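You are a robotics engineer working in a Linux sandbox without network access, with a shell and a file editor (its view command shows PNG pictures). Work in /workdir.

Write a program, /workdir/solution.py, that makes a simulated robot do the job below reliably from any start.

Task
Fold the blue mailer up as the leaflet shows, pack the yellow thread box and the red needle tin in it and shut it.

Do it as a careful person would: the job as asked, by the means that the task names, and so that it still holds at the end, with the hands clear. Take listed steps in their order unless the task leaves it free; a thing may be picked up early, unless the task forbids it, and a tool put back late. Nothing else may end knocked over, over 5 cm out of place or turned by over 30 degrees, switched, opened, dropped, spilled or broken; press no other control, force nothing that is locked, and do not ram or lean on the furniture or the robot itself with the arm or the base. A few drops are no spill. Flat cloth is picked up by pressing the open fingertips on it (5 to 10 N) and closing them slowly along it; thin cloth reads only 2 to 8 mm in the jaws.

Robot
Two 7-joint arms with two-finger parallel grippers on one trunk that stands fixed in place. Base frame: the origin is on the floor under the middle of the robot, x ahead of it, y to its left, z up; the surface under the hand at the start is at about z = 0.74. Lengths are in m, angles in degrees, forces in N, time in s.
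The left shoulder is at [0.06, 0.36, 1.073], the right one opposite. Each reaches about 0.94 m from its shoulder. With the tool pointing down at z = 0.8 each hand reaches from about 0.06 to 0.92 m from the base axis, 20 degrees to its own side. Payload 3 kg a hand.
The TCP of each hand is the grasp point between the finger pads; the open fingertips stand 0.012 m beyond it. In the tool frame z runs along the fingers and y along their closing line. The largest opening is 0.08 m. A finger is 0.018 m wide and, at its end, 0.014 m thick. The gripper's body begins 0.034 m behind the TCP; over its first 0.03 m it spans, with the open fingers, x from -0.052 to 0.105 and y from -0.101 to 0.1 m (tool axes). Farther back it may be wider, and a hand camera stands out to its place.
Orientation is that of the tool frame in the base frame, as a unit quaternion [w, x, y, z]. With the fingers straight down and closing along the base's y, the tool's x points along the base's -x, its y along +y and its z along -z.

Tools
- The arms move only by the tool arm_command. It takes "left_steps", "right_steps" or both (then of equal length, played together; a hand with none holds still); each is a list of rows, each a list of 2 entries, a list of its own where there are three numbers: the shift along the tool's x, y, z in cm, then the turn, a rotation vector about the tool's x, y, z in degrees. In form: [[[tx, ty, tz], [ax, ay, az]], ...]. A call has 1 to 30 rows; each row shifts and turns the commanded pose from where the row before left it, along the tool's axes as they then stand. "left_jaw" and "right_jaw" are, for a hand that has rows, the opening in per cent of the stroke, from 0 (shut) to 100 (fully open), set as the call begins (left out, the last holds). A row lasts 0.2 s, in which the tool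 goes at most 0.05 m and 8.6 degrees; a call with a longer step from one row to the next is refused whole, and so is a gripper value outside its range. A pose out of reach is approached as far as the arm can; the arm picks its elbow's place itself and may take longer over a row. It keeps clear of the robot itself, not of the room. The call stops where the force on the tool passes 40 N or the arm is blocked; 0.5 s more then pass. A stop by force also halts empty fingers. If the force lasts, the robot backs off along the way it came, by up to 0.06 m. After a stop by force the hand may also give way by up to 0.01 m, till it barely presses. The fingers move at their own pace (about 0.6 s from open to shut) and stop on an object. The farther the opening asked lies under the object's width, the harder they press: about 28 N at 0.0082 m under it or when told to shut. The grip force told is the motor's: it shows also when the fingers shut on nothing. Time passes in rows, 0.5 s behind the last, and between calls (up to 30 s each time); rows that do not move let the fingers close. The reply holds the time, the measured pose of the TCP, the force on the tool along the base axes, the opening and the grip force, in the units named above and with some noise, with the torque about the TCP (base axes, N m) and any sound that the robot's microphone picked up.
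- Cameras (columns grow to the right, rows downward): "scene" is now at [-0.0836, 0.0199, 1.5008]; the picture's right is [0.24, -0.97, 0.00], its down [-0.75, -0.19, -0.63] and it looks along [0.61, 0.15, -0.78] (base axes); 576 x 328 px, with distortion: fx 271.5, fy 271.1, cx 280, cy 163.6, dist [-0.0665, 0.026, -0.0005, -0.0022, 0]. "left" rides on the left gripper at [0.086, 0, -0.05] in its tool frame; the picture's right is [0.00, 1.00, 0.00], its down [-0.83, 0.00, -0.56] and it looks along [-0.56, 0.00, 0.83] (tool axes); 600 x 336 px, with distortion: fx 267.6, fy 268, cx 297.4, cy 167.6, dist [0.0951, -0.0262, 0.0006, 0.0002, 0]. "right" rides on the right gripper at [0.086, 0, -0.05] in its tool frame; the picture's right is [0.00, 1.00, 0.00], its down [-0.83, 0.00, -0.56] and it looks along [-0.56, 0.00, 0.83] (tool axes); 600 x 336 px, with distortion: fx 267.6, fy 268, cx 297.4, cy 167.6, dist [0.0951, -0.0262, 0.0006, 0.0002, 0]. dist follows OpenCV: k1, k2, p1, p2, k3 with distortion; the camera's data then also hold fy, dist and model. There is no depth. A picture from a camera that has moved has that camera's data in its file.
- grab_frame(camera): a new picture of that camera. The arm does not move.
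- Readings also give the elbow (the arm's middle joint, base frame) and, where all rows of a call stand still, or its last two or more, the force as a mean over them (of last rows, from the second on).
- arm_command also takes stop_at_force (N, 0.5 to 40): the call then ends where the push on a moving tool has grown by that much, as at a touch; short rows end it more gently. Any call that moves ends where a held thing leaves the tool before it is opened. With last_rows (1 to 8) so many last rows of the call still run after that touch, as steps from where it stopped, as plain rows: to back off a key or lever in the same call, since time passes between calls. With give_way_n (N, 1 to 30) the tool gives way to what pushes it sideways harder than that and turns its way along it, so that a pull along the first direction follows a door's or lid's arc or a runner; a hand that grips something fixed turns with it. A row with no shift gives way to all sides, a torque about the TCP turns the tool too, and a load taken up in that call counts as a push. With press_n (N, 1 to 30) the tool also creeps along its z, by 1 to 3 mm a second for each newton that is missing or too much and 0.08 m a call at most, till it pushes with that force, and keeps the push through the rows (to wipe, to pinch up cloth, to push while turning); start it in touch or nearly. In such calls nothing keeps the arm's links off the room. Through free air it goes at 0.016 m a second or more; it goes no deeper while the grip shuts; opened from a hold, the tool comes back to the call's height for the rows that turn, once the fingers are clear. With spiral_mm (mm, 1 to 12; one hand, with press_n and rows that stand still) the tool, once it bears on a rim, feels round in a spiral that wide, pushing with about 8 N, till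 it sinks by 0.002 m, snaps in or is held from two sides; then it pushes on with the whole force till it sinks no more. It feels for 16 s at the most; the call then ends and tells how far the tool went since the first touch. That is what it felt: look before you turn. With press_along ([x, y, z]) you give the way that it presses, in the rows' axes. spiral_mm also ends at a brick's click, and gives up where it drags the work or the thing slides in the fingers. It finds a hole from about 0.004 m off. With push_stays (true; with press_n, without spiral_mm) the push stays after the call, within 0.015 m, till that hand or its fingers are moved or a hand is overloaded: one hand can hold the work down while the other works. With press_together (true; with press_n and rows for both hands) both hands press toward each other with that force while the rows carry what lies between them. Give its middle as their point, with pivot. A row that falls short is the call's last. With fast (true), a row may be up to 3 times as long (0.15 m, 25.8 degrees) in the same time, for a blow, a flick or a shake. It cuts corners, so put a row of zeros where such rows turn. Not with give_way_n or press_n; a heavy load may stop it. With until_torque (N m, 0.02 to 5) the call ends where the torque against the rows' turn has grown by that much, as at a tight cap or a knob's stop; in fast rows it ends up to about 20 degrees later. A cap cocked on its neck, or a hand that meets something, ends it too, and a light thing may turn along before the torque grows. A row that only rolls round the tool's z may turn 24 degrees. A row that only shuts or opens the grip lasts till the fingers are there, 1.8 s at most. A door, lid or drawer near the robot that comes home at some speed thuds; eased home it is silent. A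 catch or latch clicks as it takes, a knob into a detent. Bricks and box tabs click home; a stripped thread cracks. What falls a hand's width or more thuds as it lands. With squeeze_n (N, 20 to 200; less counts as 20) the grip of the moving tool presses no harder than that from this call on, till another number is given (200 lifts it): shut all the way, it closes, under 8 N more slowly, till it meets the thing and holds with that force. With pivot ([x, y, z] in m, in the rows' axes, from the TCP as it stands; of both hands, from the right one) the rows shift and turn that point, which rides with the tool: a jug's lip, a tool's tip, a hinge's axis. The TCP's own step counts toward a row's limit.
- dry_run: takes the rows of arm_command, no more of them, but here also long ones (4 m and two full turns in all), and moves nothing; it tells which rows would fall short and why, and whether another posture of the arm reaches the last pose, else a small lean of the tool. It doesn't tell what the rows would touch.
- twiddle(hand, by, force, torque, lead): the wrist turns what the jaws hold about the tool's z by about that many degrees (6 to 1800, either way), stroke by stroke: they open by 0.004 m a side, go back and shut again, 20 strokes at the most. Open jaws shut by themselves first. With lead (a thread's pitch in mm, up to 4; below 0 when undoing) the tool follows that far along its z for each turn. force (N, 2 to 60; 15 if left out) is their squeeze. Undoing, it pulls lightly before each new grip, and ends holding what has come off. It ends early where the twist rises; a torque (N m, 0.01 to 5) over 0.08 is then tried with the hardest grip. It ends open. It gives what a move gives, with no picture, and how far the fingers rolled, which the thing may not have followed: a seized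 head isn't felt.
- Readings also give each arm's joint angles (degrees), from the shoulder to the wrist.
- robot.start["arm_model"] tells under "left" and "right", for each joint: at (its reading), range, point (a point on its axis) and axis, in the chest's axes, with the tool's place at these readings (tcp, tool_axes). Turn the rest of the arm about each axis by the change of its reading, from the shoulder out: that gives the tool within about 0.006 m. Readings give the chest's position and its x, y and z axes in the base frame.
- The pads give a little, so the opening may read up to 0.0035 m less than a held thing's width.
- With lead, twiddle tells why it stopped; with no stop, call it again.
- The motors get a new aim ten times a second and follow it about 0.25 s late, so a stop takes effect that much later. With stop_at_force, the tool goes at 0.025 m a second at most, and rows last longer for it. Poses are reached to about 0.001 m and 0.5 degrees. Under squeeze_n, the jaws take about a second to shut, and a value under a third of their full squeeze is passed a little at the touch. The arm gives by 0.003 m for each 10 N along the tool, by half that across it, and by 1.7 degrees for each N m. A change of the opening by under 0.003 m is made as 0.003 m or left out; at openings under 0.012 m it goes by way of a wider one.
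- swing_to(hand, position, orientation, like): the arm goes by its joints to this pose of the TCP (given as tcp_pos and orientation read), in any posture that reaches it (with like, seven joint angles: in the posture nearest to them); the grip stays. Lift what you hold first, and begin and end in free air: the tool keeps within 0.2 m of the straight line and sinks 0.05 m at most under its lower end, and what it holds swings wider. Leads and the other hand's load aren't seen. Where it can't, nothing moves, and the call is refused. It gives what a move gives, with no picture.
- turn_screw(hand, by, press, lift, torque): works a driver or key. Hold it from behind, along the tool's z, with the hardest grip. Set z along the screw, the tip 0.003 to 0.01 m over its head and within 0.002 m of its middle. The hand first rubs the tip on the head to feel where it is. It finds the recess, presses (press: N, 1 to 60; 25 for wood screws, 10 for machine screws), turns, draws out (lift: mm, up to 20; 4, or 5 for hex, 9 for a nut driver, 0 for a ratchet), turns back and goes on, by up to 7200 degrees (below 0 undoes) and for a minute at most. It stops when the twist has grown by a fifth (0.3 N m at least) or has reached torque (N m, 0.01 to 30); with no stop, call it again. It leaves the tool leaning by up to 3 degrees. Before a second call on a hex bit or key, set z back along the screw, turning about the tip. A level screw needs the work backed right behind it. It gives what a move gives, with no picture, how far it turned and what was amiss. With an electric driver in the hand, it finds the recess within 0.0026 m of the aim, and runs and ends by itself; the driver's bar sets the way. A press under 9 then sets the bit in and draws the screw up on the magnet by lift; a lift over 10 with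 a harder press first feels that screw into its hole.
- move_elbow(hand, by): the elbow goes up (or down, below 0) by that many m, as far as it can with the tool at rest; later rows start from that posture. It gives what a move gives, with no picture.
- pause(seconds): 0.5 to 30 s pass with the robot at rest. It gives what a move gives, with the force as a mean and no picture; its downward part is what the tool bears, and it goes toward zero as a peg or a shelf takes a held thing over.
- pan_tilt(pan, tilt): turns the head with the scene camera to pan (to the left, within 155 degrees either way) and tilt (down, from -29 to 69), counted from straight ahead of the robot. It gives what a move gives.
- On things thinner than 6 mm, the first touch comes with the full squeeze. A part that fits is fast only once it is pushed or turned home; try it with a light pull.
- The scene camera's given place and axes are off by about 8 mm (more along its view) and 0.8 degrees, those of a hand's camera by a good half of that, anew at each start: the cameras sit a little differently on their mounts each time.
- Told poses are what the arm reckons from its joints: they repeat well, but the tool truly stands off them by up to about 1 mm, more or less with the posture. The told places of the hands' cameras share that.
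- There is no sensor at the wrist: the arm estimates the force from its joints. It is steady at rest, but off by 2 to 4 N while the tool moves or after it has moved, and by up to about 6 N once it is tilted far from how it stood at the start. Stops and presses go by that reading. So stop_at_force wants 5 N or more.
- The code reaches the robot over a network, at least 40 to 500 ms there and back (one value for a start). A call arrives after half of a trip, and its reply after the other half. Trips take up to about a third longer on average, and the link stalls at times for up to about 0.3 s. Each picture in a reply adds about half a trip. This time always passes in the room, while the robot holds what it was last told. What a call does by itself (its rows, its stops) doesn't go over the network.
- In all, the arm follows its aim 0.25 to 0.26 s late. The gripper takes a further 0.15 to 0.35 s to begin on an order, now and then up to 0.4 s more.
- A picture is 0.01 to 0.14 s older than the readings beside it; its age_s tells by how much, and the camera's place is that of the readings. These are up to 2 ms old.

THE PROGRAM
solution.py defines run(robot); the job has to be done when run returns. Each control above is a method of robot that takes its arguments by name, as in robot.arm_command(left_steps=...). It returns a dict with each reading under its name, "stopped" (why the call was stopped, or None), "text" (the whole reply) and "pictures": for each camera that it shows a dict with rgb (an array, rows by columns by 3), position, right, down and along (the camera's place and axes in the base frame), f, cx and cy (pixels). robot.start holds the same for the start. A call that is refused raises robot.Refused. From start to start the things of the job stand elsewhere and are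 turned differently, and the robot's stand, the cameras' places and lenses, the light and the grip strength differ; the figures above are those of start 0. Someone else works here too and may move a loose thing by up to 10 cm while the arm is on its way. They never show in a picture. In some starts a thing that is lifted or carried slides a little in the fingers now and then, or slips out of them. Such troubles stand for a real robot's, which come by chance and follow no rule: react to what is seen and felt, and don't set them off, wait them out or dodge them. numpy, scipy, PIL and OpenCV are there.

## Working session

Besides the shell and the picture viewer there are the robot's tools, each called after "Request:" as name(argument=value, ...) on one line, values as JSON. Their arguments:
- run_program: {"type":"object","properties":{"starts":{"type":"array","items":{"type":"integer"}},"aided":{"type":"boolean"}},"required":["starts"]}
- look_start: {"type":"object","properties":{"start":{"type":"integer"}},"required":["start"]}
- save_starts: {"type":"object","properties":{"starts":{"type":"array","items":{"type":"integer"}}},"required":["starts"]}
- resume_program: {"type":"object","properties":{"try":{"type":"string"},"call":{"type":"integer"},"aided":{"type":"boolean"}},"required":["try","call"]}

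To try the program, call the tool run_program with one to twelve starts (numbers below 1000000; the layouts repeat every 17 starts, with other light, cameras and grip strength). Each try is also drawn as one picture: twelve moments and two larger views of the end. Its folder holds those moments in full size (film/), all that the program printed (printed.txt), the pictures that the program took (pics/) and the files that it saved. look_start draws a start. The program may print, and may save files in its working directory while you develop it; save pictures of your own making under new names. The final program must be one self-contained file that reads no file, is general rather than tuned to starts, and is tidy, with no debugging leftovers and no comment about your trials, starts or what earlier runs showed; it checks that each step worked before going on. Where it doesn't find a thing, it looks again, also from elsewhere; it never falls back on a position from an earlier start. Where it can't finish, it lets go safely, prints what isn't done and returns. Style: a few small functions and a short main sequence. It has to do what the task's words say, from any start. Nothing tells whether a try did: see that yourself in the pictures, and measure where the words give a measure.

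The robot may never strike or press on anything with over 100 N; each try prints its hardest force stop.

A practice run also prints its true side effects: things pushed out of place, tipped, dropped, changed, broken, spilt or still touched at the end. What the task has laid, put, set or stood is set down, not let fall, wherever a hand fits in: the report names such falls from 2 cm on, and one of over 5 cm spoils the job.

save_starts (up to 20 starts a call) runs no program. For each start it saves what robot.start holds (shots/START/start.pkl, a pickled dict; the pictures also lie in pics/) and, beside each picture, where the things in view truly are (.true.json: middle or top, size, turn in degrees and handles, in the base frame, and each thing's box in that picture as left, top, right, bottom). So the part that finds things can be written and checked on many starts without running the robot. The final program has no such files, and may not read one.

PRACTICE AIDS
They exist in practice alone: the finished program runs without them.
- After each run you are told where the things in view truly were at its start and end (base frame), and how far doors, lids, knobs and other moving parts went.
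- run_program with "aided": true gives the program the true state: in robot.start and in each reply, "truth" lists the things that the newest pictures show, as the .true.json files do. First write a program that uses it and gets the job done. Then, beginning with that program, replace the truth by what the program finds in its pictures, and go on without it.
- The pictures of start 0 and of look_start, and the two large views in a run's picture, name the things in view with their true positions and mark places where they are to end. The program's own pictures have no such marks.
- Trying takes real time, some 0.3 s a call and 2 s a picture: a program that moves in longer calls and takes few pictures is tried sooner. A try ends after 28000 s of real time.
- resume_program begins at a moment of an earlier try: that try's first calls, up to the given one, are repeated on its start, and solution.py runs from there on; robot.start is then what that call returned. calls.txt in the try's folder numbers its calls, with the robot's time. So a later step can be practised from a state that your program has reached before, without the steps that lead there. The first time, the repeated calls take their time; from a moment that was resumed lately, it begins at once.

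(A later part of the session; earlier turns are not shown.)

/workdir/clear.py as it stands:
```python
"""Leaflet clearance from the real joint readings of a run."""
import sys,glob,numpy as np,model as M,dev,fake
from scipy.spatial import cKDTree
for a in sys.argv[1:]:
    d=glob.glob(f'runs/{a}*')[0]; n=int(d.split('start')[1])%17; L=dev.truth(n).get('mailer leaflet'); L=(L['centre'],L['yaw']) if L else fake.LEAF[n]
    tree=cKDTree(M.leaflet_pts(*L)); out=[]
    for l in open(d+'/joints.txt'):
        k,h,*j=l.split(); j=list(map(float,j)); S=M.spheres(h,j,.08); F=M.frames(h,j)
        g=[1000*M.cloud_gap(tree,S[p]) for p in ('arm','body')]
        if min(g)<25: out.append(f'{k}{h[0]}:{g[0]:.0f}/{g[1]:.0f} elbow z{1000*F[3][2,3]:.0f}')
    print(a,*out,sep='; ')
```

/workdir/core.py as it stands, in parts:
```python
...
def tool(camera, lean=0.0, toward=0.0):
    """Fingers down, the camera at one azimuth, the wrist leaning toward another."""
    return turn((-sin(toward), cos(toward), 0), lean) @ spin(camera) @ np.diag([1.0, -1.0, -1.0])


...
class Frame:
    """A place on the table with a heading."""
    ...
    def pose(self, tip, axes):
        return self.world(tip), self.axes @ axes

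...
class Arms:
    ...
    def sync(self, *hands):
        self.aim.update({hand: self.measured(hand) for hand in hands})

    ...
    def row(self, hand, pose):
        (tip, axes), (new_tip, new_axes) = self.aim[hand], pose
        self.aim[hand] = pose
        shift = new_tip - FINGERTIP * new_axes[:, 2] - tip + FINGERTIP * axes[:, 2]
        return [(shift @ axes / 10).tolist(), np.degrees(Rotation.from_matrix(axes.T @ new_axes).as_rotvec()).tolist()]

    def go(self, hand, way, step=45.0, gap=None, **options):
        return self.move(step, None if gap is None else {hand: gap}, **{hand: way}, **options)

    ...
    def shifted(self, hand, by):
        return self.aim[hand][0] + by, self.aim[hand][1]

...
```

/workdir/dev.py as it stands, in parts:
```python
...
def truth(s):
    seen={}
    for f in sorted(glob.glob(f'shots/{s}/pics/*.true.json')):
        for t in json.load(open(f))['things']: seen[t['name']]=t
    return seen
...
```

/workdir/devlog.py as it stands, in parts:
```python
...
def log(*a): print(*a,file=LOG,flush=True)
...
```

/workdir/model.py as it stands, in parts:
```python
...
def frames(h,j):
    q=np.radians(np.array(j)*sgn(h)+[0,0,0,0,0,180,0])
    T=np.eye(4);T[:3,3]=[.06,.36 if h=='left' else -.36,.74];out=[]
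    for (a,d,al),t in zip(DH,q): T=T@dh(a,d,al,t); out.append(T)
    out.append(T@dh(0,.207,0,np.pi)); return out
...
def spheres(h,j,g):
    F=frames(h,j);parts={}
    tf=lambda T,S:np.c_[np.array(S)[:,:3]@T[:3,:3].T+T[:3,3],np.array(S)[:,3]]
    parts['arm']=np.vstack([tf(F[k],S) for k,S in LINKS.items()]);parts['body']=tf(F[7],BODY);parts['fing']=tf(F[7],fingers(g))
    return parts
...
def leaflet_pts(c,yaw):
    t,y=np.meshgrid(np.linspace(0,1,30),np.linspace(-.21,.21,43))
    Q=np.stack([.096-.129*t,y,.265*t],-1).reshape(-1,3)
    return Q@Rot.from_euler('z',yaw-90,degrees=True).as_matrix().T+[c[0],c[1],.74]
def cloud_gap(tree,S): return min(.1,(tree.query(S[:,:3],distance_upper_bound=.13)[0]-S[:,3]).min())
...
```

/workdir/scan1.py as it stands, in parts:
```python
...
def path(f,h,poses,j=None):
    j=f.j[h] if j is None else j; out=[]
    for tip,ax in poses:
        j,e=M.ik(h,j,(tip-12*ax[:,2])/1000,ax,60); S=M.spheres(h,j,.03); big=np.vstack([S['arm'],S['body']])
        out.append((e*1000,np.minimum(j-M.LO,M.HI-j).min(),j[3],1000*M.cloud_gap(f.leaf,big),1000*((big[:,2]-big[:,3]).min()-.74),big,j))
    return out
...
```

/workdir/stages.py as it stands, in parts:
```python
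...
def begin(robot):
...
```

Request:
run_program(starts=[13,12,4,7,5,16], aided=true)

```text
start 13: the program ran to its end; ended at 13 s after 12 calls; force stops 0; side effects: none; picture: runs/066_start13/film.png
truly, at the start (base frame, m): blue mailer middle [0.687, -0.242, 0.741], turned 97.0 degrees; yellow thread box middle [0.695, 0.163, 0.754], turned -163.0 degrees; blue mailer inside top [0.683, -0.243, 0.743], turned 97.0 degrees; red needle tin middle [0.665, 0.248, 0.753], turned -156.0 degrees; blue mailer lid middle [0.504, -0.266, 0.741], turned to -0.0 degrees (shut 90.0, open 0.0); blue mailer back wall middle [0.594, -0.254, 0.741], turned to -0.0 degrees (shut 90.0, open 0.0); blue mailer right lid wing middle [0.489, -0.156, 0.741], turned to 0.0 degrees (shut 90.0, open 0.0); blue mailer tuck flap middle [0.417, -0.277, 0.741], turned to -0.0 degrees (shut 90.0, open 0.0); blue mailer right back ear middle [0.58, -0.132, 0.741], turned to 0.0 degrees (shut 90.0, open 0.0); blue mailer left lid wing middle [0.517, -0.375, 0.741], turned to 0.0 degrees (shut 90.0, open 0.0); blue mailer left back ear middle [0.612, -0.375, 0.741], turned to 0.0 degrees (shut 90.0, open 0.0); mailer leaflet middle [0.439, 0.125, 0.873], turned 91.0 degrees; blue mailer right outer wall middle [0.67, -0.113, 0.741], turned to 0.0 degrees (shut 90.0, open 0.0); blue mailer right wall top middle [0.666, -0.079, 0.741], turned to 0.0 degrees (shut 90.0, open 0.0); blue mailer left outer wall middle [0.703, -0.371, 0.741], turned to 0.0 degrees (shut 90.0, open 0.0); posting tray middle [0.68, 0.206, 0.746], turned -160.0 degrees
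truly, at the end (base frame, m): blue mailer middle [0.687, -0.242, 0.741], turned 97.0 degrees; yellow thread box middle [0.695, 0.163, 0.754], turned -163.0 degrees; blue mailer inside top [0.683, -0.243, 0.743], turned 97.0 degrees; red needle tin middle [0.665, 0.248, 0.753], turned -156.0 degrees; blue mailer back wall middle [0.594, -0.254, 0.741], turned to -0.0 degrees (shut 90.0, open 0.0); blue mailer right back ear middle [0.58, -0.132, 0.741], turned to 0.0 degrees (shut 90.0, open 0.0); blue mailer right outer wall middle [0.67, -0.113, 0.741], turned to 0.0 degrees (shut 90.0, open 0.0); blue mailer right wall top middle [0.666, -0.079, 0.741], turned to 0.0 degrees (shut 90.0, open 0.0); blue mailer lid middle [0.504, -0.266, 0.741], turned to -0.0 degrees (shut 90.0, open 0.0); blue mailer right lid wing middle [0.489, -0.156, 0.741], turned to 0.0 degrees (shut 90.0, open 0.0); blue mailer front wall middle [0.779, -0.23, 0.741], turned to 0.0 degrees (shut 90.0, open 0.0); blue mailer right inner wall middle [0.661, -0.045, 0.741], turned to 0.0 degrees (shut 90.0, open 0.0); blue mailer right front ear middle [0.762, -0.109, 0.741], turned to -0.0 degrees (shut 90.0, open 0.0); blue mailer left back ear middle [0.612, -0.375, 0.741], turned to 0.0 degrees (shut 90.0, open 0.0); blue mailer left outer wall middle [0.703, -0.371, 0.741], turned to 0.0 degrees (shut 90.0, open 0.0); blue mailer left lid wing middle [0.517, -0.375, 0.741], turned to 0.0 degrees (shut 90.0, open 0.0)
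truly, parts that move: blue mailer lid turns from 90 (shut) to 0 (open) degrees: -0 at the start, -0 to -0 on the way, -0 at the end; blue mailer back wall turns from 90 (shut) to 0 (open) degrees: -0 at the start, -0 to -0 on the way, -0 at the end; blue mailer right lid wing turns from 90 (shut) to 0 (open) degrees: 0 at the start, 0 to 0 on the way, 0 at the end; blue mailer tuck flap turns from 90 (shut) to 0 (open) degrees: -0 at the start, -0 to -0 on the way, -0 at the end; blue mailer right back ear turns from 90 (shut) to 0 (open) degrees: 0 at the start, 0 to 0 on the way, 0 at the end; blue mailer left lid wing turns from 90 (shut) to 0 (open) degrees: 0 at the start, 0 to 0 on the way, 0 at the end; blue mailer left back ear turns from 90 (shut) to 0 (open) degrees: 0 at the start, 0 to 0 on the way, 0 at the end; blue mailer right outer wall turns from 90 (shut) to 0 (open) degrees: 0 at the start, 0 to 0 on the way, 0 at the end

start 12: the program ran to its end; ended at 544 s after 343 calls; force stops 0; side effects: mend box flap is still touched; picture: runs/066_start12/film.png
truly, at the start (base frame, m): blue mailer middle [0.723, -0.212, 0.741], turned 73.0 degrees; yellow thread box middle [0.724, 0.288, 0.754], turned -68.0 degrees; blue mailer inside top [0.719, -0.211, 0.743], turned 73.0 degrees; red needle tin middle [0.643, 0.25, 0.753], turned -61.0 degrees; blue mailer left back ear middle [0.599, -0.301, 0.741], turned to 0.0 degrees (shut 90.0, open 0.0); blue mailer left lid wing middle [0.513, -0.262, 0.741], turned to 0.0 degrees (shut 90.0, open 0.0); mailer leaflet middle [0.444, 0.178, 0.873], turned 89.0 degrees; blue mailer back wall middle [0.634, -0.184, 0.741], turned to -0.0 degrees (shut 90.0, open 0.0); blue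 mailer left outer wall middle [0.684, -0.336, 0.741], turned to 0.0 degrees (shut 90.0, open 0.0); blue mailer lid middle [0.547, -0.157, 0.741], turned to -0.0 degrees (shut 90.0, open 0.0); blue mailer left wall top middle [0.673, -0.369, 0.741], turned to 0.0 degrees (shut 90.0, open 0.0); blue mailer left inner wall middle [0.663, -0.402, 0.741], turned to 0.0 degrees (shut 90.0, open 0.0); blue mailer tuck flap middle [0.463, -0.13, 0.741], turned to -0.0 degrees (shut 90.0, open 0.0); blue mailer left front ear middle [0.774, -0.356, 0.741], turned to -0.0 degrees (shut 90.0, open 0.0); blue mailer right back ear middle [0.672, -0.068, 0.741], turned to 0.0 degrees (shut 90.0, open 0.0); blue mailer front wall middle [0.811, -0.24, 0.741], turned to 0.0 degrees (shut 90.0, open 0.0)
truly, at the end (base frame, m): blue mailer middle [0.634, -0.108, 0.741], turned 0.0 degrees; yellow thread box middle [0.674, -0.104, 0.753], turned 88.0 degrees; red needle tin middle [0.606, -0.095, 0.752], turned 87.0 degrees; blue mailer back wall middle [0.634, -0.047, 0.773], turned to 91.1 degrees (shut 90.0, open 0.0); blue mailer tuck flap middle [0.634, -0.096, 0.93], turned to 64.1 degrees (shut 90.0, open 0.0); blue mailer lid middle [0.634, -0.058, 0.864], turned to 9.1 degrees (shut 90.0, open 0.0); blue mailer left lid wing middle [0.546, -0.081, 0.86], turned to 88.5 degrees (shut 90.0, open 0.0); blue mailer right inner wall middle [0.725, -0.108, 0.774], turned to 90.0 degrees (shut 90.0, open 0.0); blue mailer left wall top middle [0.539, -0.108, 0.805], turned to 80.9 degrees (shut 90.0, open 0.0); blue mailer right outer wall middle [0.732, -0.108, 0.773], turned to 89.6 degrees (shut 90.0, open 0.0); blue mailer left outer wall middle [0.535, -0.108, 0.773],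 turned to 89.6 degrees (shut 90.0, open 0.0); blue mailer front wall middle [0.634, -0.169, 0.773], turned to 90.2 degrees (shut 90.0, open 0.0); fuse box cover middle [0.46, 0.017, 0.592], turned 180.0 degrees; mailer leaflet middle [0.432, 0.19, 0.873], turned 87.0 degrees; brush tray middle [0.465, -0.127, 0.576], turned 90.0 degrees; posting tray middle [0.696, 0.274, 0.746], turned -66.0 degrees
truly, parts that move: blue mailer left back ear turns from 90 (shut) to 0 (open) degrees: 0 at the start, -0.2 to 154 on the way, 89.6 at the end; blue mailer left lid wing turns from 90 (shut) to 0 (open) degrees: 0 at the start, 0 to 155.6 on the way, 88.5 at the end; blue mailer back wall turns from 90 (shut) to 0 (open) degrees: -0 at the start, -0 to 137.5 on the way, 91.1 at the end; blue mailer left outer wall turns from 90 (shut) to 0 (open) degrees: 0 at the start, -2.4 to 90.4 on the way, 89.6 at the end; blue mailer lid turns from 90 (shut) to 0 (open) degrees: -0 at the start, -3.3 to 19.5 on the way, 9.1 at the end; blue mailer left wall top turns from 90 (shut) to 0 (open) degrees: 0 at the start, 0 to 97.9 on the way, 80.9 at the end; blue mailer left inner wall turns from 90 (shut) to 0 (open) degrees: 0 at the start, 0 to 109.4 on the way, 98.3 at the end; blue mailer tuck flap turns from 90 (shut) to 0 (open) degrees: -0 at the start, -0.1 to 103.5 on the way, 64.1 at the end

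start 4: the program ran to its end; ended at 596 s after 359 calls; force stops 0; side effects: none; picture: runs/066_start4/film.png
truly, at the start (base frame, m): blue mailer middle [0.637, -0.314, 0.741], turned 69.0 degrees; yellow thread box middle [0.665, 0.167, 0.754], turned -112.0 degrees; blue mailer inside top [0.633, -0.313, 0.743], turned 69.0 degrees; red needle tin middle [0.579, 0.197, 0.753], turned -105.0 degrees; blue mailer left back ear middle [0.507, -0.394, 0.741], turned to 0.0 degrees (shut 90.0, open 0.0); posting tray middle [0.622, 0.182, 0.746], turned -109.0 degrees; blue mailer back wall middle [0.55, -0.28, 0.741], turned to -0.0 degrees (shut 90.0, open 0.0); blue mailer left lid wing middle [0.424, -0.349, 0.741], turned to 0.0 degrees (shut 90.0, open 0.0); blue mailer lid middle [0.465, -0.247, 0.741], turned to -0.0 degrees (shut 90.0, open 0.0); blue mailer left outer wall middle [0.589, -0.435, 0.741], turned to 0.0 degrees (shut 90.0, open 0.0); blue mailer left wall top middle [0.577, -0.468, 0.741], turned to 0.0 degrees (shut 90.0, open 0.0); mailer leaflet middle [0.372, 0.085, 0.873], turned 90.0 degrees; blue mailer left inner wall middle [0.564, -0.499, 0.741], turned to 0.0 degrees (shut 90.0, open 0.0); blue mailer tuck flap middle [0.384, -0.214, 0.741], turned to -0.0 degrees (shut 90.0, open 0.0); blue mailer left front ear middle [0.678, -0.462, 0.741], turned to -0.0 degrees (shut 90.0, open 0.0); blue mailer right back ear middle [0.597, -0.167, 0.741], turned to 0.0 degrees (shut 90.0, open 0.0)
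truly, at the end (base frame, m): blue mailer middle [0.635, -0.166, 0.741], turned 0.0 degrees; blue mailer back wall middle [0.635, -0.105, 0.773], turned to 90.7 degrees (shut 90.0, open 0.0); blue mailer lid middle [0.635, -0.165, 0.802], turned to 91.5 degrees (shut 90.0, open 0.0); blue mailer left wall top middle [0.54, -0.166, 0.805], turned to 84.5 degrees (shut 90.0, open 0.0); blue mailer right wall top middle [0.73, -0.166, 0.805], turned to 81.4 degrees (shut 90.0, open 0.0); blue mailer left lid wing middle [0.548, -0.165, 0.779], turned to 90.2 degrees (shut 90.0, open 0.0); blue mailer right lid wing middle [0.722, -0.165, 0.779], turned to 89.1 degrees (shut 90.0, open 0.0); blue mailer left inner wall middle [0.543, -0.166, 0.774], turned to 94.8 degrees (shut 90.0, open 0.0); blue mailer right inner wall middle [0.726, -0.166, 0.775], turned to 97.8 degrees (shut 90.0, open 0.0); blue mailer left outer wall middle [0.536, -0.166, 0.773], turned to 89.6 degrees (shut 90.0, open 0.0); blue mailer right outer wall middle [0.733, -0.166, 0.773], turned to 89.6 degrees (shut 90.0, open 0.0); blue mailer tuck flap middle [0.635, -0.225, 0.772], turned to 88.1 degrees (shut 90.0, open 0.0); blue mailer front wall middle [0.635, -0.228, 0.773], turned to 89.4 degrees (shut 90.0, open 0.0); posting tray middle [0.635, 0.178, 0.746], turned -109.0 degrees; mailer leaflet middle [0.369, 0.088, 0.873], turned 89.0 degrees; fuse box cover middle [0.41, -0.083, 0.592], turned -180.0 degrees
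truly, parts that move: blue mailer left back ear turns from 90 (shut) to 0 (open) degrees: 0 at the start, -0.4 to 153.4 on the way, 89.6 at the end; blue mailer back wall turns from 90 (shut) to 0 (open) degrees: -0 at the start, -0 to 137.8 on the way, 90.7 at the end; blue mailer left lid wing turns from 90 (shut) to 0 (open) degrees: 0 at the start, -0.1 to 158.1 on the way, 90.2 at the end; blue mailer lid turns from 90 (shut) to 0 (open) degrees: -0 at the start, -3 to 91.5 on the way, 91.5 at the end; blue mailer left outer wall turns from 90 (shut) to 0 (open) degrees: 0 at the start, -2.6 to 90.4 on the way, 89.6 at the end; blue mailer left wall top turns from 90 (shut) to 0 (open) degrees: 0 at the start, 0 to 98.5 on the way, 84.5 at the end; blue mailer left inner wall turns from 90 (shut) to 0 (open) degrees: 0 at the start, 0 to 109.5 on the way, 94.8 at the end; blue mailer tuck flap turns from 90 (shut) to 0 (open) degrees: -0 at the start, -0.1 to 121.2 on the way, 88.1 at the end

start 7: the program ran to its end; ended at 345 s after 188 calls; force stops 0; side effects: mend box front is still touched; mend box right inner is still touched; picture: runs/066_start7/film.png
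truly, at the start (base frame, m): blue mailer middle [0.628, -0.319, 0.741], turned 103.0 degrees; yellow thread box middle [0.629, 0.098, 0.754], turned -96.0 degrees; blue mailer inside top [0.624, -0.32, 0.743], turned 103.0 degrees; red needle tin middle [0.539, 0.103, 0.753], turned -89.0 degrees; mailer leaflet middle [0.322, 0.085, 0.873], turned 90.0 degrees; blue mailer right lid wing middle [0.422, -0.255, 0.741], turned to 0.0 degrees (shut 90.0, open 0.0); blue mailer lid middle [0.449, -0.362, 0.741], turned to -0.0 degrees (shut 90.0, open 0.0); blue mailer tuck flap middle [0.363, -0.382, 0.741], turned to -0.0 degrees (shut 90.0, open 0.0); blue mailer right back ear middle [0.511, -0.222, 0.741], turned to 0.0 degrees (shut 90.0, open 0.0); blue mailer back wall middle [0.537, -0.341, 0.741], turned to -0.0 degrees (shut 90.0, open 0.0); blue mailer left lid wing middle [0.473, -0.47, 0.741], turned to 0.0 degrees (shut 90.0, open 0.0); blue mailer right outer wall middle [0.598, -0.193, 0.741], turned to 0.0 degrees (shut 90.0, open 0.0); blue mailer left back ear middle [0.567, -0.46, 0.741], turned to 0.0 degrees (shut 90.0, open 0.0); blue mailer right wall top middle [0.59, -0.159, 0.741], turned to 0.0 degrees (shut 90.0, open 0.0); blue mailer right inner wall middle [0.582, -0.126, 0.741], turned to 0.0 degrees (shut 90.0, open 0.0); posting tray middle [0.584, 0.1, 0.746], turned -93.0 degrees
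truly, at the end (base frame, m): blue mailer middle [0.578, -0.149, 0.742], turned -90.0 degrees; yellow thread box middle [0.629, 0.098, 0.754], turned -96.0 degrees; blue mailer inside top [0.582, -0.149, 0.743], turned -90.0 degrees; red needle tin middle [0.539, 0.103, 0.753], turned -89.0 degrees; blue mailer right inner wall middle [0.578, -0.218, 0.829], turned to 12.3 degrees (shut 90.0, open 0.0); blue mailer right wall top middle [0.579, -0.245, 0.807], turned to 38.4 degrees (shut 90.0, open 0.0); blue mailer left inner wall middle [0.577, -0.058, 0.774], turned to 95.1 degrees (shut 90.0, open 0.0); blue mailer front wall middle [0.516, -0.15, 0.773], turned to 89.9 degrees (shut 90.0, open 0.0); blue mailer left outer wall middle [0.577, -0.051, 0.773], turned to 89.6 degrees (shut 90.0, open 0.0); blue mailer left wall top middle [0.577, -0.054, 0.805], turned to 84.2 degrees (shut 90.0, open 0.0); blue mailer right front ear middle [0.544, -0.244, 0.772], turned to 90.0 degrees (shut 90.0, open 0.0); blue mailer right outer wall middle [0.579, -0.247, 0.773], turned to 90.4 degrees (shut 90.0, open 0.0); blue mailer right lid wing middle [0.643, -0.259, 0.865], turned to 0.1 degrees (shut 90.0, open 0.0); blue mailer back wall middle [0.64, -0.149, 0.773], turned to 88.5 degrees (shut 90.0, open 0.0); blue mailer lid middle [0.642, -0.148, 0.864], turned to 0.3 degrees (shut 90.0, open 0.0); blue mailer left lid wing middle [0.642, -0.038, 0.865], turned to -0.2 degrees (shut 90.0, open 0.0)
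truly, parts that move: blue mailer right lid wing turns from 90 (shut) to 0 (open) degrees: 0 at the start, 0 to 0.1 on the way, 0.1 at the end; blue mailer lid turns from 90 (shut) to 0 (open) degrees: -0 at the start, -0.9 to 3 on the way, 0.3 at the end; blue mailer tuck flap turns from 90 (shut) to 0 (open) degrees: -0 at the start, -0 to -0 on the way, 0 at the end; blue mailer right back ear turns from 90 (shut) to 0 (open) degrees: 0 at the start, 0 to 146.3 on the way, 90 at the end; blue mailer back wall turns from 90 (shut) to 0 (open) degrees: -0 at the start, -0 to 137.7 on the way, 88.5 at the end; blue mailer left lid wing turns from 90 (shut) to 0 (open) degrees: 0 at the start, -0.2 to 0.3 on the way, -0.2 at the end; blue mailer right outer wall turns from 90 (shut) to 0 (open) degrees: 0 at the start, -3.3 to 90.4 on the way, 90.4 at the end; blue mailer left back ear turns from 90 (shut) to 0 (open) degrees: 0 at the start, -0.3 to 152.4 on the way, 89.5 at the end

start 5: the program ran to its end; ended at 646 s after 329 calls; force stops 0; side effects: none; picture: runs/066_start5/film.png
truly, at the start (base frame, m): blue mailer middle [0.69, -0.123, 0.741], turned 72.0 degrees; yellow thread box middle [0.657, 0.392, 0.754], turned -53.0 degrees; blue mailer inside top [0.686, -0.121, 0.743], turned 72.0 degrees; red needle tin middle [0.588, 0.334, 0.753], turned -46.0 degrees; mailer leaflet middle [0.373, 0.285, 0.873], turned 92.0 degrees; blue mailer back wall middle [0.602, -0.094, 0.741], turned to -0.0 degrees (shut 90.0, open 0.0); blue mailer left outer wall middle [0.65, -0.246, 0.741], turned to 0.0 degrees (shut 90.0, open 0.0); blue mailer front wall middle [0.778, -0.151, 0.741], turned to 0.0 degrees (shut 90.0, open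 0.0); blue mailer left back ear middle [0.565, -0.211, 0.741], turned to 0.0 degrees (shut 90.0, open 0.0); blue mailer left wall top middle [0.639, -0.28, 0.741], turned to 0.0 degrees (shut 90.0, open 0.0); blue mailer left front ear middle [0.74, -0.267, 0.741], turned to -0.0 degrees (shut 90.0, open 0.0); blue mailer left inner wall middle [0.629, -0.312, 0.741], turned to 0.0 degrees (shut 90.0, open 0.0); blue mailer right outer wall middle [0.73, 0.001, 0.741], turned to 0.0 degrees (shut 90.0, open 0.0); posting tray middle [0.623, 0.363, 0.746], turned -50.0 degrees; blue mailer lid middle [0.515, -0.066, 0.741], turned to -0.0 degrees (shut 90.0, open 0.0); blue mailer right back ear middle [0.641, 0.022, 0.741], turned to 0.0 degrees (shut 90.0, open 0.0)
truly, at the end (base frame, m): blue mailer middle [0.636, -0.11, 0.741], turned 1.0 degrees; yellow thread box middle [0.675, -0.103, 0.753], turned 89.0 degrees; red needle tin middle [0.611, -0.097, 0.752], turned 90.0 degrees; blue mailer back wall middle [0.635, -0.05, 0.773], turned to 91.1 degrees (shut 90.0, open 0.0); blue mailer tuck flap middle [0.635, -0.092, 0.933], turned to 63.0 degrees (shut 90.0, open 0.0); blue mailer lid middle [0.635, -0.058, 0.864], turned to 6.2 degrees (shut 90.0, open 0.0); blue mailer left lid wing middle [0.549, -0.082, 0.862], turned to 91.1 degrees (shut 90.0, open 0.0); blue mailer left wall top middle [0.54, -0.112, 0.805], turned to 80.3 degrees (shut 90.0, open 0.0); blue mailer right inner wall middle [0.727, -0.109, 0.774], turned to 90.2 degrees (shut 90.0, open 0.0); blue mailer left outer wall middle [0.537, -0.112, 0.773], turned to 89.6 degrees (shut 90.0, open 0.0); blue mailer right outer wall middle [0.734, -0.109, 0.773], turned to 89.6 degrees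 (shut 90.0, open 0.0); blue mailer front wall middle [0.636, -0.172, 0.773], turned to 90.1 degrees (shut 90.0, open 0.0); brush tray middle [0.415, -0.027, 0.576], turned 90.0 degrees; fuse box cover middle [0.41, 0.117, 0.592], turned 180.0 degrees; worn brush ring middle [0.315, -0.074, 0.589], turned 90.0 degrees; felt buffing ring middle [0.315, 0.02, 0.589], turned 90.0 degrees
truly, parts that move: blue mailer back wall turns from 90 (shut) to 0 (open) degrees: -0 at the start, -0 to 137.9 on the way, 91.1 at the end; blue mailer left outer wall turns from 90 (shut) to 0 (open) degrees: 0 at the start, -2.7 to 90.4 on the way, 89.6 at the end; blue mailer front wall turns from 90 (shut) to 0 (open) degrees: 0 at the start, -20.3 to 144.9 on the way, 90.1 at the end; blue mailer left back ear turns from 90 (shut) to 0 (open) degrees: 0 at the start, -0.4 to 151.7 on the way, 89.6 at the end; blue mailer left wall top turns from 90 (shut) to 0 (open) degrees: 0 at the start, 0 to 97.8 on the way, 80.3 at the end; blue mailer left front ear turns from 90 (shut) to 0 (open) degrees: -0 at the start, -19.7 to 147.5 on the way, 89.6 at the end; blue mailer left inner wall turns from 90 (shut) to 0 (open) degrees: 0 at the start, 0 to 113.3 on the way, 98.9 at the end; blue mailer right outer wall turns from 90 (shut) to 0 (open) degrees: 0 at the start, -2.1 to 90.4 on the way, 89.6 at the end

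start 16: the program ran to its end; ended at 558 s after 330 calls; force stops 0; side effects: none; picture: runs/066_start16/film.png
truly, at the start (base frame, m): blue mailer middle [0.606, -0.151, 0.741], turned 73.0 degrees; yellow thread box middle [0.571, 0.315, 0.754], turned -7.0 degrees; blue mailer inside top [0.602, -0.15, 0.743], turned 73.0 degrees; red needle tin middle [0.565, 0.225, 0.753], turned 0.0 degrees; blue mailer left back ear middle [0.483, -0.242, 0.741], turned to 0.0 degrees (shut 90.0, open 0.0); blue mailer left outer wall middle [0.569, -0.276, 0.741], turned to 0.0 degrees (shut 90.0, open 0.0); mailer leaflet middle [0.321, 0.229, 0.873], turned 91.0 degrees; blue mailer left wall top middle [0.559, -0.309, 0.741], turned to 0.0 degrees (shut 90.0, open 0.0); posting tray middle [0.568, 0.27, 0.746], turned -4.0 degrees; blue mailer left inner wall middle [0.549, -0.342, 0.741], turned to 0.0 degrees (shut 90.0, open 0.0); blue mailer left lid wing middle [0.397, -0.204, 0.741], turned to 0.0 degrees (shut 90.0, open 0.0); blue mailer back wall middle [0.517, -0.124, 0.741], turned to 0.0 degrees (shut 90.0, open 0.0); blue mailer left front ear middle [0.659, -0.295, 0.741], turned to -0.0 degrees (shut 90.0, open 0.0); blue mailer lid middle [0.43, -0.098, 0.741], turned to 0.0 degrees (shut 90.0, open 0.0); blue mailer front wall middle [0.695, -0.178, 0.741], turned to 0.0 degrees (shut 90.0, open 0.0); blue mailer right back ear middle [0.553, -0.008, 0.741], turned to 0.0 degrees (shut 90.0, open 0.0)
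truly, at the end (base frame, m): blue mailer middle [0.601, -0.112, 0.741], turned -1.0 degrees; yellow thread box middle [0.642, -0.111, 0.753], turned -93.0 degrees; blue mailer inside top [0.601, -0.108, 0.743], turned -1.0 degrees; red needle tin middle [0.573, -0.098, 0.752], turned -93.0 degrees; blue mailer back wall middle [0.602, -0.051, 0.773], turned to 91.2 degrees (shut 90.0, open 0.0); blue mailer lid middle [0.602, -0.057, 0.864], turned to 4.1 degrees (shut 90.0, open 0.0); blue mailer tuck flap middle [0.602, -0.088, 0.935], turned to 59.8 degrees (shut 90.0, open 0.0); blue mailer left lid wing middle [0.514, -0.079, 0.863], turned to 88.7 degrees (shut 90.0, open 0.0); blue mailer right lid wing middle [0.689, -0.082, 0.863], turned to 88.4 degrees (shut 90.0, open 0.0); blue mailer left wall top middle [0.506, -0.11, 0.805], turned to 86.0 degrees (shut 90.0, open 0.0); blue mailer right wall top middle [0.696, -0.113, 0.805], turned to 82.4 degrees (shut 90.0, open 0.0); blue mailer right inner wall middle [0.693, -0.113, 0.774], turned to 96.9 degrees (shut 90.0, open 0.0); blue mailer left outer wall middle [0.503, -0.11, 0.773], turned to 89.6 degrees (shut 90.0, open 0.0); blue mailer right outer wall middle [0.7, -0.113, 0.773], turned to 89.6 degrees (shut 90.0, open 0.0); blue mailer front wall middle [0.6, -0.173, 0.773], turned to 89.9 degrees (shut 90.0, open 0.0); blue mailer right front ear middle [0.696, -0.147, 0.772], turned to 89.5 degrees (shut 90.0, open 0.0)
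truly, parts that move: blue mailer left back ear turns from 90 (shut) to 0 (open) degrees: 0 at the start, -0.3 to 152.9 on the way, 89.6 at the end; blue mailer left outer wall turns from 90 (shut) to 0 (open) degrees: 0 at the start, -2.6 to 90.4 on the way, 89.6 at the end; blue mailer left wall top turns from 90 (shut) to 0 (open) degrees: 0 at the start, 0 to 97.9 on the way, 86 at the end; blue mailer left inner wall turns from 90 (shut) to 0 (open) degrees: 0 at the start, 0 to 109.5 on the way, 93.4 at the end; blue mailer left lid wing turns from 90 (shut) to 0 (open) degrees: 0 at the start, -0.1 to 155.3 on the way, 88.7 at the end; blue mailer back wall turns from 90 (shut) to 0 (open) degrees: 0 at the start, 0 to 137.7 on the way, 91.2 at the end; blue mailer left front ear turns from 90 (shut) to 0 (open) degrees: -0 at the start, -21.1 to 146.2 on the way, 89.5 at the end; blue mailer lid turns from 90 (shut) to 0 (open) degrees: 0 at the start, -3.2 to 17 on the way, 4.1 at the end
```

```bash
cd /workdir
stat -c '%y' runs/066*/log.txt | cut -c12-19 | xargs; for s in 13 12 7 5 16; do echo "## $s"; tail -5 runs/066_start$s/log.txt | grep -v TRUE | cut -c1-150; done; tail -3 runs/066_start13/printed.txt | cut -c1-200; python3 clear.py 066_start12 066_start4 | sed 's/ elbow z[0-9]*//g' | cut -c1-400
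```

```text
04:54:28 04:37:39 04:54:30 04:55:25 04:57:07 04:49:02
## 13
  8    8s L 17.2,151.8,270.8 f1,2,2 g79.9 R -50.7,-170.1,270.7 f2,-1,2 g79.9 
== front
 12   13s L -44.9,49.6,64.7 f1,-0,3 g79.9 STOP row 16 (left hand): the arm was blocked
TROUBLE stopped in row 16 (left hand): the arm was blocked; the commanded pose is now the measured one
## 12
340  541s R -54.1,-0.3,223.7 f2,0,2 g70.2 
341  543s R -42.9,-0.3,209.1 f1,2,2 g70.2 
343  544s R -42.9,-0.4,209.2 f1,2,2 g70.2 
TROUBLE a hand fell 34 mm short
## 7
== curl1
187  340s R 37.5,267.2,64.5 f-1,2,1 g65.9 
188  345s R 37.8,107.8,101.1 f1,4,0 g65.9 
TROUBLE a hand fell 35 mm short
## 5
327  640s L -66.3,-0.0,54.3 f-1,0,-1 g79.6 
== push
328  645s R -53.0,-1.3,226.6 f0,-1,-0 g70.5 
329  646s R -52.9,-1.4,226.6 f0,-1,-0 g70.5 
TROUBLE a hand fell 28 mm short
## 16
328  552s L -77.9,-0.6,53.0 f-1,-0,-3 g79.9 
329  554s L -65.9,-0.5,53.0 f-1,-1,-1 g79.9 
== push
330  558s R -17.6,0.7,251.7 f2,-1,-1 g69.9 
TROUBLE a hand fell 45 mm short
066_start12; 49l:24/36; 53l:21/33; 54l:21/34; 55l:21/34; 57l:14/22; 70l:56/22; 74l:53/21; 75l:52/20; 76l:53/20; 77l:52/20; 79l:54/21; 82l:53/20; 127l:59/17; 337l:16/31; 338l:18/32; 339l:19/33
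066_start4; 115l:100/22; 188r:21/42
```

```bash
cd /workdir && cat > /tmp/fail.py <<'E'
import sys; sys.path.insert(0,'/workdir')
import model as M,numpy as np,glob,dev
from scipy.spatial.distance import cdist
from scipy.spatial import cKDTree
for r in sys.argv[1:]:
    J={}
    for l in open(glob.glob(f'runs/{r}*')[0]+'/joints.txt'):
        k,h,*j=l.split(); J[h]=list(map(float,j))
    S={h:np.vstack(list(M.spheres(h,J[h],.07).values())) for h in J}
    D=cdist(S['left'][:,:3],S['right'][:,:3])-S['left'][:,3:]-S['right'][:,3]; i,j=np.unravel_index(D.argmin(),D.shape)
    T={h:M.frames(h,J[h])[-1] for h in J}; loc=lambda h,i:((S[h][i,:3]-T[h][:3,3])@T[h][:3,:3]*1000).round()
    L=dev.truth(int(r.split('start')[1]))['mailer leaflet']; tree=cKDTree(M.leaflet_pts(L['centre'],L['yaw']))
    print(r,'gap %.0f'%(1000*D.min()),i,loc('left',i),j,loc('right',j),'leaf',[round(1000*M.cloud_gap(tree,S[h])) for h in J],np.round(J['left']),np.round(J['right']))
E
python3 /tmp/fail.py 066_start13 066_start12 066_start5 066_start16 066_start7 065_start3 065_start0; sed -n '/== push/,/== bend/p' runs/066_start4/log.txt | grep -v TRUE | cut -c1-80; grep -A6 "^330 " runs/066_start16/calls.txt | cut -c1-300
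```

```text
066_start13 gap 170 32 [   0.   -0. -247.] 28 [-102.   61. -207.] leaf [38, 100] [ 42.  56.   3.  79. -11.  24.  14.] [  -0.   12.   -6.  111.    2.   58. -107.]
066_start12 gap 57 35 [   0.    0. -137.] 628 [-0. 46.  9.] leaf [19, 100] [  -5.   53.   40.  104.   32.   19. -102.] [ 12.  21.  13. 110.  13.  44.  16.]
066_start5 gap 65 35 [   0.    0. -137.] 623 [-3. 46.  9.] leaf [74, 100] [  -3.   52.   38.  103.   37.   19. -105.] [  2.  20.  23. 111.  18.  43.  10.]
066_start16 gap 77 29 [ -47.  -74. -207.] 287 [ 13.  93. -42.] leaf [100, 100] [  18.   42.   16.  106.   67.   30. -122.] [  8.  11.  15. 118.  20.  46.  -5.]
066_start7 gap 53 375 [-47.  -6. -63.] 287 [ 13.  93. -42.] leaf [31, 100] [ 25.  40.  19. 116.  22.  13. -72.] [ 82.  28. -57. 143.  77.  14. -43.]
065_start3 gap 75 33 [ -11.  -43. -207.] 287 [ 13.  93. -42.] leaf [100, 78] [   6.   48.   28.  101.   43.   23. -105.] [ 14.  18.  11. 108.  10.  50.  18.]
065_start0 gap 78 29 [ -25.  -84. -207.] 287 [ 13.  93. -42.] leaf [100, 100] [   6.   47.   30.  104.   46.   21. -107.] [ -6.  18.  31. 112.   4.  48.  21.]
== push
329  542s R -53.4,0.2,224.8 f-0,-1,1 g70.3 
330  544s R -37.2,0.3,203.1 f0,-1,1 g70.0 
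332  546s R -26.0,0.3,180.6 f-0,-0,3 g70.0 
334  548s R -16.9,0.0,162.2 f0,-2,5 g70.3 
336  550s R -12.0,0.6,145.9 f1,-2,6 g70.6 
== bend
330 558.2 s arm_command
```

```bash
cd /workdir && cat > /tmp/e.py <<'E'


def experiment(robot):
    robot, arms, look, box, L = begin(robot)
    box = Frame(601, -110, 270)
    robot.frame = box
    def dry(hand, poses):
        keep = dict(arms.aim)
        rows = [arms.row(hand, p) for p in poses]
        arms.aim = keep
        return robot.r.dry_run(**{hand + '_steps': rows})
    first = True
    for lean in (0, 22):
      for z in (250, 200, 160):
        o = []
        for v in (0, -40, 40):
            us = np.arange(40, -101, -5)
            r = dry('right', [box.pose((u, v, z), tool(270, lean, 0)) for u in us])
            if first: log(r); first = False
            log(lean, z, v, r['text'][:230].replace('\n', ' '))
E
cat core.py devlog.py stages.py /tmp/e.py > solution.py
```

```text
(no output)
```

Request:
resume_program(try="066_start16", call=329, aided=true)

```text
start 16: the program ran to its end; ended at 556 s after 21 calls; force stops 0; side effects: none; picture: runs/067_start16/film.png
truly, at the start (base frame, m): blue mailer middle [0.606, -0.151, 0.741], turned 73.0 degrees; yellow thread box middle [0.571, 0.315, 0.754], turned -7.0 degrees; blue mailer inside top [0.602, -0.15, 0.743], turned 73.0 degrees; red needle tin middle [0.565, 0.225, 0.753], turned 0.0 degrees; blue mailer left back ear middle [0.483, -0.242, 0.741], turned to 0.0 degrees (shut 90.0, open 0.0); blue mailer left outer wall middle [0.569, -0.276, 0.741], turned to 0.0 degrees (shut 90.0, open 0.0); mailer leaflet middle [0.321, 0.229, 0.873], turned 91.0 degrees; blue mailer left wall top middle [0.559, -0.309,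 0.741], turned to 0.0 degrees (shut 90.0, open 0.0); posting tray middle [0.568, 0.27, 0.746], turned -4.0 degrees; blue mailer left inner wall middle [0.549, -0.342, 0.741], turned to 0.0 degrees (shut 90.0, open 0.0); blue mailer left lid wing middle [0.397, -0.204, 0.741], turned to 0.0 degrees (shut 90.0, open 0.0); blue mailer back wall middle [0.517, -0.124, 0.741], turned to 0.0 degrees (shut 90.0, open 0.0); blue mailer left front ear middle [0.659, -0.295, 0.741], turned to -0.0 degrees (shut 90.0, open 0.0); blue mailer lid middle [0.43, -0.098, 0.741], turned to 0.0 degrees (shut 90.0, open 0.0); blue mailer front wall middle [0.695, -0.178, 0.741], turned to 0.0 degrees (shut 90.0, open 0.0); blue mailer right back ear middle [0.553, -0.008, 0.741], turned to 0.0 degrees (shut 90.0, open 0.0)
truly, at the end (base frame, m): blue mailer middle [0.601, -0.112, 0.741], turned -1.0 degrees; yellow thread box middle [0.642, -0.111, 0.753], turned -93.0 degrees; blue mailer inside top [0.601, -0.108, 0.743], turned -1.0 degrees; red needle tin middle [0.573, -0.098, 0.752], turned -93.0 degrees; blue mailer back wall middle [0.602, -0.051, 0.773], turned to 91.2 degrees (shut 90.0, open 0.0); blue mailer lid middle [0.602, -0.057, 0.864], turned to 4.1 degrees (shut 90.0, open 0.0); blue mailer left back ear middle [0.507, -0.076, 0.771], turned to 89.6 degrees (shut 90.0, open 0.0); blue mailer left lid wing middle [0.514, -0.079, 0.863], turned to 88.7 degrees (shut 90.0, open 0.0); blue mailer right lid wing middle [0.689, -0.082, 0.863], turned to 88.4 degrees (shut 90.0, open 0.0); blue mailer left wall top middle [0.506, -0.11, 0.805], turned to 86.0 degrees (shut 90.0, open 0.0); blue mailer left inner wall middle [0.51, -0.11, 0.774], turned to 93.4 degrees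 (shut 90.0, open 0.0); blue mailer right wall top middle [0.696, -0.113, 0.805], turned to 82.4 degrees (shut 90.0, open 0.0); blue mailer right inner wall middle [0.693, -0.113, 0.774], turned to 96.9 degrees (shut 90.0, open 0.0); blue mailer left outer wall middle [0.503, -0.11, 0.773], turned to 89.6 degrees (shut 90.0, open 0.0); blue mailer right outer wall middle [0.7, -0.113, 0.773], turned to 89.6 degrees (shut 90.0, open 0.0); blue mailer front wall middle [0.6, -0.173, 0.773], turned to 89.9 degrees (shut 90.0, open 0.0)
truly, parts that move: blue mailer left back ear turns from 90 (shut) to 0 (open) degrees: 0 at the start, -0.3 to 152.9 on the way, 89.6 at the end; blue mailer left outer wall turns from 90 (shut) to 0 (open) degrees: 0 at the start, -2.6 to 90.4 on the way, 89.6 at the end; blue mailer left wall top turns from 90 (shut) to 0 (open) degrees: 0 at the start, 0 to 97.9 on the way, 86 at the end; blue mailer left inner wall turns from 90 (shut) to 0 (open) degrees: 0 at the start, 0 to 109.5 on the way, 93.4 at the end; blue mailer left lid wing turns from 90 (shut) to 0 (open) degrees: 0 at the start, -0.1 to 155.3 on the way, 88.7 at the end; blue mailer back wall turns from 90 (shut) to 0 (open) degrees: 0 at the start, 0 to 137.7 on the way, 91.2 at the end; blue mailer left front ear turns from 90 (shut) to 0 (open) degrees: -0 at the start, -21.1 to 146.2 on the way, 89.5 at the end; blue mailer lid turns from 90 (shut) to 0 (open) degrees: 0 at the start, -3.2 to 17 on the way, 4.1 at the end
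```

```bash
cd /workdir && cut -c1-700 runs/067*/log.txt | sed -n 2,9p; cut -c1-110 runs/067*/log.txt | tail -12
```

```text
{'stopped': None, 'text': 'right hand would fall short: row 6, 7, 8, 9, 10, 11, 12, 13, 14, 15, 16, 17, 18, 19, 20, 21, 22, 23, 24, 25, 26, 27, 28, 29 (row 6: the arm would meet the other arm; short by 0.004 m and 0.0 degrees; no clear posture reaches the last pose from here)', 'right hand would fall short': 'row 6, 7, 8, 9, 10, 11, 12, 13, 14, 15, 16, 17, 18, 19, 20, 21, 22, 23, 24, 25, 26, 27, 28, 29 (row 6: the arm would meet the other arm; short by 0.004 m and 0.0 degrees; no clear posture reaches the last pose from here)', 'truth': [{'name': 'blue mailer', 'centre': [0.601, -0.112, 0.741], 'size': [0.196, 0.123, 0.003], 'yaw': -1.0, 'tilt': 0, 'foot_top_z': [0.74, 0.743]}, {'name': 'yel
0 250 0 right hand would fall short: row 6, 7, 8, 9, 10, 11, 12, 13, 14, 15, 16, 17, 18, 19, 20, 21, 22, 23, 24, 25, 26, 27, 28, 29 (row 6: the arm would meet the other arm; short by 0.004 m and 0.0 degrees; no clear posture reaches the l
0 250 -40 right hand would fall short: row 6, 7, 8, 9, 10, 11, 12, 13, 14, 15, 16, 17, 18, 19, 20, 21, 22, 23, 24, 25, 26, 27, 28, 29 (row 6: the arm would meet the other arm; short by 0.007 m and 0.0 degrees; no clear posture reaches the l
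0 250 40 right hand would fall short: row 13, 14, 15, 16, 17, 18, 19, 20, 21, 22, 23, 24, 25, 26, 27, 28, 29 (row 13: the arm would meet the other arm; short by 0.006 m and 0.0 degrees; no clear posture reaches the last pose from here; it 
0 200 0 right hand would fall short: row 6, 7, 8, 9, 10, 11, 12, 13, 14, 15, 16, 17, 18, 19, 20, 21, 22, 23, 24, 25, 26, 27, 28, 29 (row 6: the arm would meet the other arm; short by 0.007 m and 0.0 degrees; no clear posture reaches the l
0 200 -40 right hand would fall short: row 5, 6, 7, 8, 9, 10, 11, 12, 13, 14, 15, 16, 17, 18, 19, 20, 21, 22, 23, 24, 25, 26, 27, 28, 29 (row 5: the arm would meet the other arm; short by 0.007 m and 0.0 degrees; no clear posture reaches th
0 200 40 right hand would fall short: row 13, 14, 15, 16, 17, 18, 19, 20, 21, 22, 23, 24, 25, 26, 27, 28, 29 (row 13: the arm would meet the other arm; short by 0.007 m and 0.0 degrees; no clear posture reaches the last pose from here)
0 160 0 right hand would fall short: row 6, 7, 8, 9, 10, 11, 12, 13, 14, 15, 16, 17, 18, 19, 20, 21, 22, 23, 24, 25, 26, 27, 28, 29 (row 6: the arm would meet the other arm; short by 0.004 m and 0.0 degrees; no clear posture reaches the l
0 160 0 right hand would fall short: row 6, 7, 8, 9, 10, 11, 12, 13, 14, 15, 16, 17, 18, 19, 20, 21, 22, 23, 2
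0 160 -40 right hand would fall short: row 4, 5, 6, 7, 8, 9, 10, 11, 12, 13, 14, 15, 16, 17, 18, 19, 20, 21, 2
0 160 40 right hand would fall short: row 15, 16, 17, 18, 19, 20, 21, 22, 23, 24, 25, 26, 27, 28, 29 (row 15: 
22 250 0 right hand would fall short: row 16, 17, 18, 19, 20, 21, 22, 23, 24, 25, 26, 27, 28, 29 (row 16: the 
22 250 -40 right hand would fall short: row 15, 16, 17, 18, 19, 20, 21, 22, 23, 24, 25, 26, 27, 28, 29 (row 15
22 250 40 right hand would fall short: row 27, 28, 29 (row 27: the arm would meet the other arm; short by 0.00
22 200 0 right hand would fall short: row 12, 13, 14, 15, 16, 17, 18, 19, 20, 21, 22, 23, 24, 25, 26, 27, 28, 
22 200 -40 right hand would fall short: row 11, 12, 13, 14, 15, 16, 17, 18, 19, 20, 21, 22, 23, 24, 25, 26, 27
22 200 40 right hand would fall short: row 18, 19, 20, 21, 22, 23, 24, 25, 26, 27, 28, 29 (row 18: the arm wou
22 160 0 right hand would fall short: row 14, 15, 16, 17, 18, 19, 20, 21, 22, 23, 24, 25, 26, 27, 28, 29 (row 
22 160 -40 right hand would fall short: row 13, 14, 15, 16, 17, 18, 19, 20, 21, 22, 23, 24, 25, 26, 27, 28, 29
22 160 40 right hand would fall short: row 21, 22, 23, 24, 25, 26, 27, 28, 29 (row 21: the arm would meet the 
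```

```bash
cd /workdir && cat > /tmp/e.py <<'E'


def experiment(robot):
    robot, arms, look, box, L = begin(robot)
    box = Frame(601, -110, 270)
    robot.frame = box; robot.verbose = False
    def dry(hand, poses):
        keep = dict(arms.aim)
        rows = [arms.row(hand, p) for p in poses]
        arms.aim = keep
        m = re.search(r'row (\d+)', robot.r.dry_run(**{hand + '_steps': rows})['text'])
        return int(m[1]) if m else 31
    def probe(tag):
        o = []
        for v in (0, 25, 45):
            for lean, z, need in ((22, 224, -54), (1, 181, -26), (0, 146, -12)):
                o.append(need - (40 - 5 * (dry('right', [box.pose((u, v, z), tool(270, lean, 0)) for u in np.arange(40, -106, -5)]) - 2)))
        log(tag, np.round(arms.state['left_joint angles']), np.round(arms.state['left_elbow'], 2) * 1000, o[:3], o[3:6], o[6:])
    probe('as is')
    for i in range(4):
        arms.state = robot.move_elbow(hand='left', by=-0.03)
        probe('down')
    arms.sync('left')
    arms.go('left', [arms.shifted('left', box.axes @ (-20, 0, 0))])
    for i in range(3):
        arms.state = robot.move_elbow(hand='left', by=0.2)
        log(np.round(arms.state['left_joint angles']), arms.state['text'].split('\n')[0][:150])
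E
cat core.py devlog.py stages.py /tmp/e.py > solution.py
```

```text
(no output)
```

Request:
resume_program(try="066_start16", call=329)

```text
start 16: the program ran to its end; ended at 569 s after 56 calls; force stops 0; side effects: none; picture: runs/068_start16/film.png
truly, at the start (base frame, m): blue mailer middle [0.606, -0.151, 0.741], turned 73.0 degrees; yellow thread box middle [0.571, 0.315, 0.754], turned -7.0 degrees; blue mailer inside top [0.602, -0.15, 0.743], turned 73.0 degrees; red needle tin middle [0.565, 0.225, 0.753], turned 0.0 degrees; blue mailer left back ear middle [0.483, -0.242, 0.741], turned to 0.0 degrees (shut 90.0, open 0.0); blue mailer left outer wall middle [0.569, -0.276, 0.741], turned to 0.0 degrees (shut 90.0, open 0.0); mailer leaflet middle [0.321, 0.229, 0.873], turned 91.0 degrees; blue mailer left wall top middle [0.559, -0.309, 0.741], turned to 0.0 degrees (shut 90.0, open 0.0); posting tray middle [0.568, 0.27, 0.746], turned -4.0 degrees; blue mailer left inner wall middle [0.549, -0.342, 0.741], turned to 0.0 degrees (shut 90.0, open 0.0); blue mailer left lid wing middle [0.397, -0.204, 0.741], turned to 0.0 degrees (shut 90.0, open 0.0); blue mailer back wall middle [0.517, -0.124, 0.741], turned to 0.0 degrees (shut 90.0, open 0.0); blue mailer left front ear middle [0.659, -0.295, 0.741], turned to -0.0 degrees (shut 90.0, open 0.0); blue mailer lid middle [0.43, -0.098, 0.741], turned to 0.0 degrees (shut 90.0, open 0.0); blue mailer front wall middle [0.695, -0.178, 0.741], turned to 0.0 degrees (shut 90.0, open 0.0); blue mailer right back ear middle [0.553, -0.008, 0.741], turned to 0.0 degrees (shut 90.0, open 0.0)
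truly, at the end (base frame, m): blue mailer middle [0.601, -0.112, 0.741], turned -1.0 degrees; yellow thread box middle [0.642, -0.111, 0.753], turned -93.0 degrees; blue mailer inside top [0.601, -0.108, 0.743], turned -1.0 degrees; red needle tin middle [0.573, -0.098, 0.752], turned -93.0 degrees; blue mailer back wall middle [0.602, -0.051, 0.773], turned to 91.2 degrees (shut 90.0, open 0.0); blue mailer lid middle [0.602, -0.057, 0.864], turned to 4.1 degrees (shut 90.0, open 0.0); blue mailer left back ear middle [0.507, -0.077, 0.771], turned to 89.6 degrees (shut 90.0, open 0.0); blue mailer left lid wing middle [0.514, -0.079, 0.863], turned to 88.7 degrees (shut 90.0, open 0.0); blue mailer right lid wing middle [0.689, -0.082, 0.863], turned to 88.4 degrees (shut 90.0, open 0.0); blue mailer left wall top middle [0.506, -0.11, 0.805], turned to 86.0 degrees (shut 90.0, open 0.0); blue mailer left inner wall middle [0.51, -0.11, 0.774], turned to 93.4 degrees (shut 90.0, open 0.0); blue mailer right wall top middle [0.696, -0.114, 0.805], turned to 82.4 degrees (shut 90.0, open 0.0); blue mailer right inner wall middle [0.692, -0.114, 0.774], turned to 96.9 degrees (shut 90.0, open 0.0); blue mailer left outer wall middle [0.503, -0.11, 0.773], turned to 89.6 degrees (shut 90.0, open 0.0); blue mailer right outer wall middle [0.7, -0.114, 0.773], turned to 89.6 degrees (shut 90.0, open 0.0); blue mailer tuck flap middle [0.601, -0.088, 0.935], turned to 59.8 degrees (shut 90.0, open 0.0)
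truly, parts that move: blue mailer left back ear turns from 90 (shut) to 0 (open) degrees: 0 at the start, 0 to 89.6 on the way, 89.6 at the end; blue mailer left outer wall turns from 90 (shut) to 0 (open) degrees: 0 at the start, 0 to 89.6 on the way, 89.6 at the end; blue mailer left wall top turns from 90 (shut) to 0 (open) degrees: 0 at the start, 0 to 86 on the way, 86 at the end; blue mailer left inner wall turns from 90 (shut) to 0 (open) degrees: 0 at the start, 0 to 93.4 on the way, 93.4 at the end; blue mailer left lid wing turns from 90 (shut) to 0 (open) degrees: 0 at the start, 0 to 88.7 on the way, 88.7 at the end; blue mailer back wall turns from 90 (shut) to 0 (open) degrees: 0 at the start, 0 to 91.2 on the way, 91.2 at the end; blue mailer left front ear turns from 90 (shut) to 0 (open) degrees: -0 at the start, -0 to -0 on the way, -0 at the end; blue mailer lid turns from 90 (shut) to 0 (open) degrees: 0 at the start, 0 to 4.1 on the way, 4.1 at the end
```

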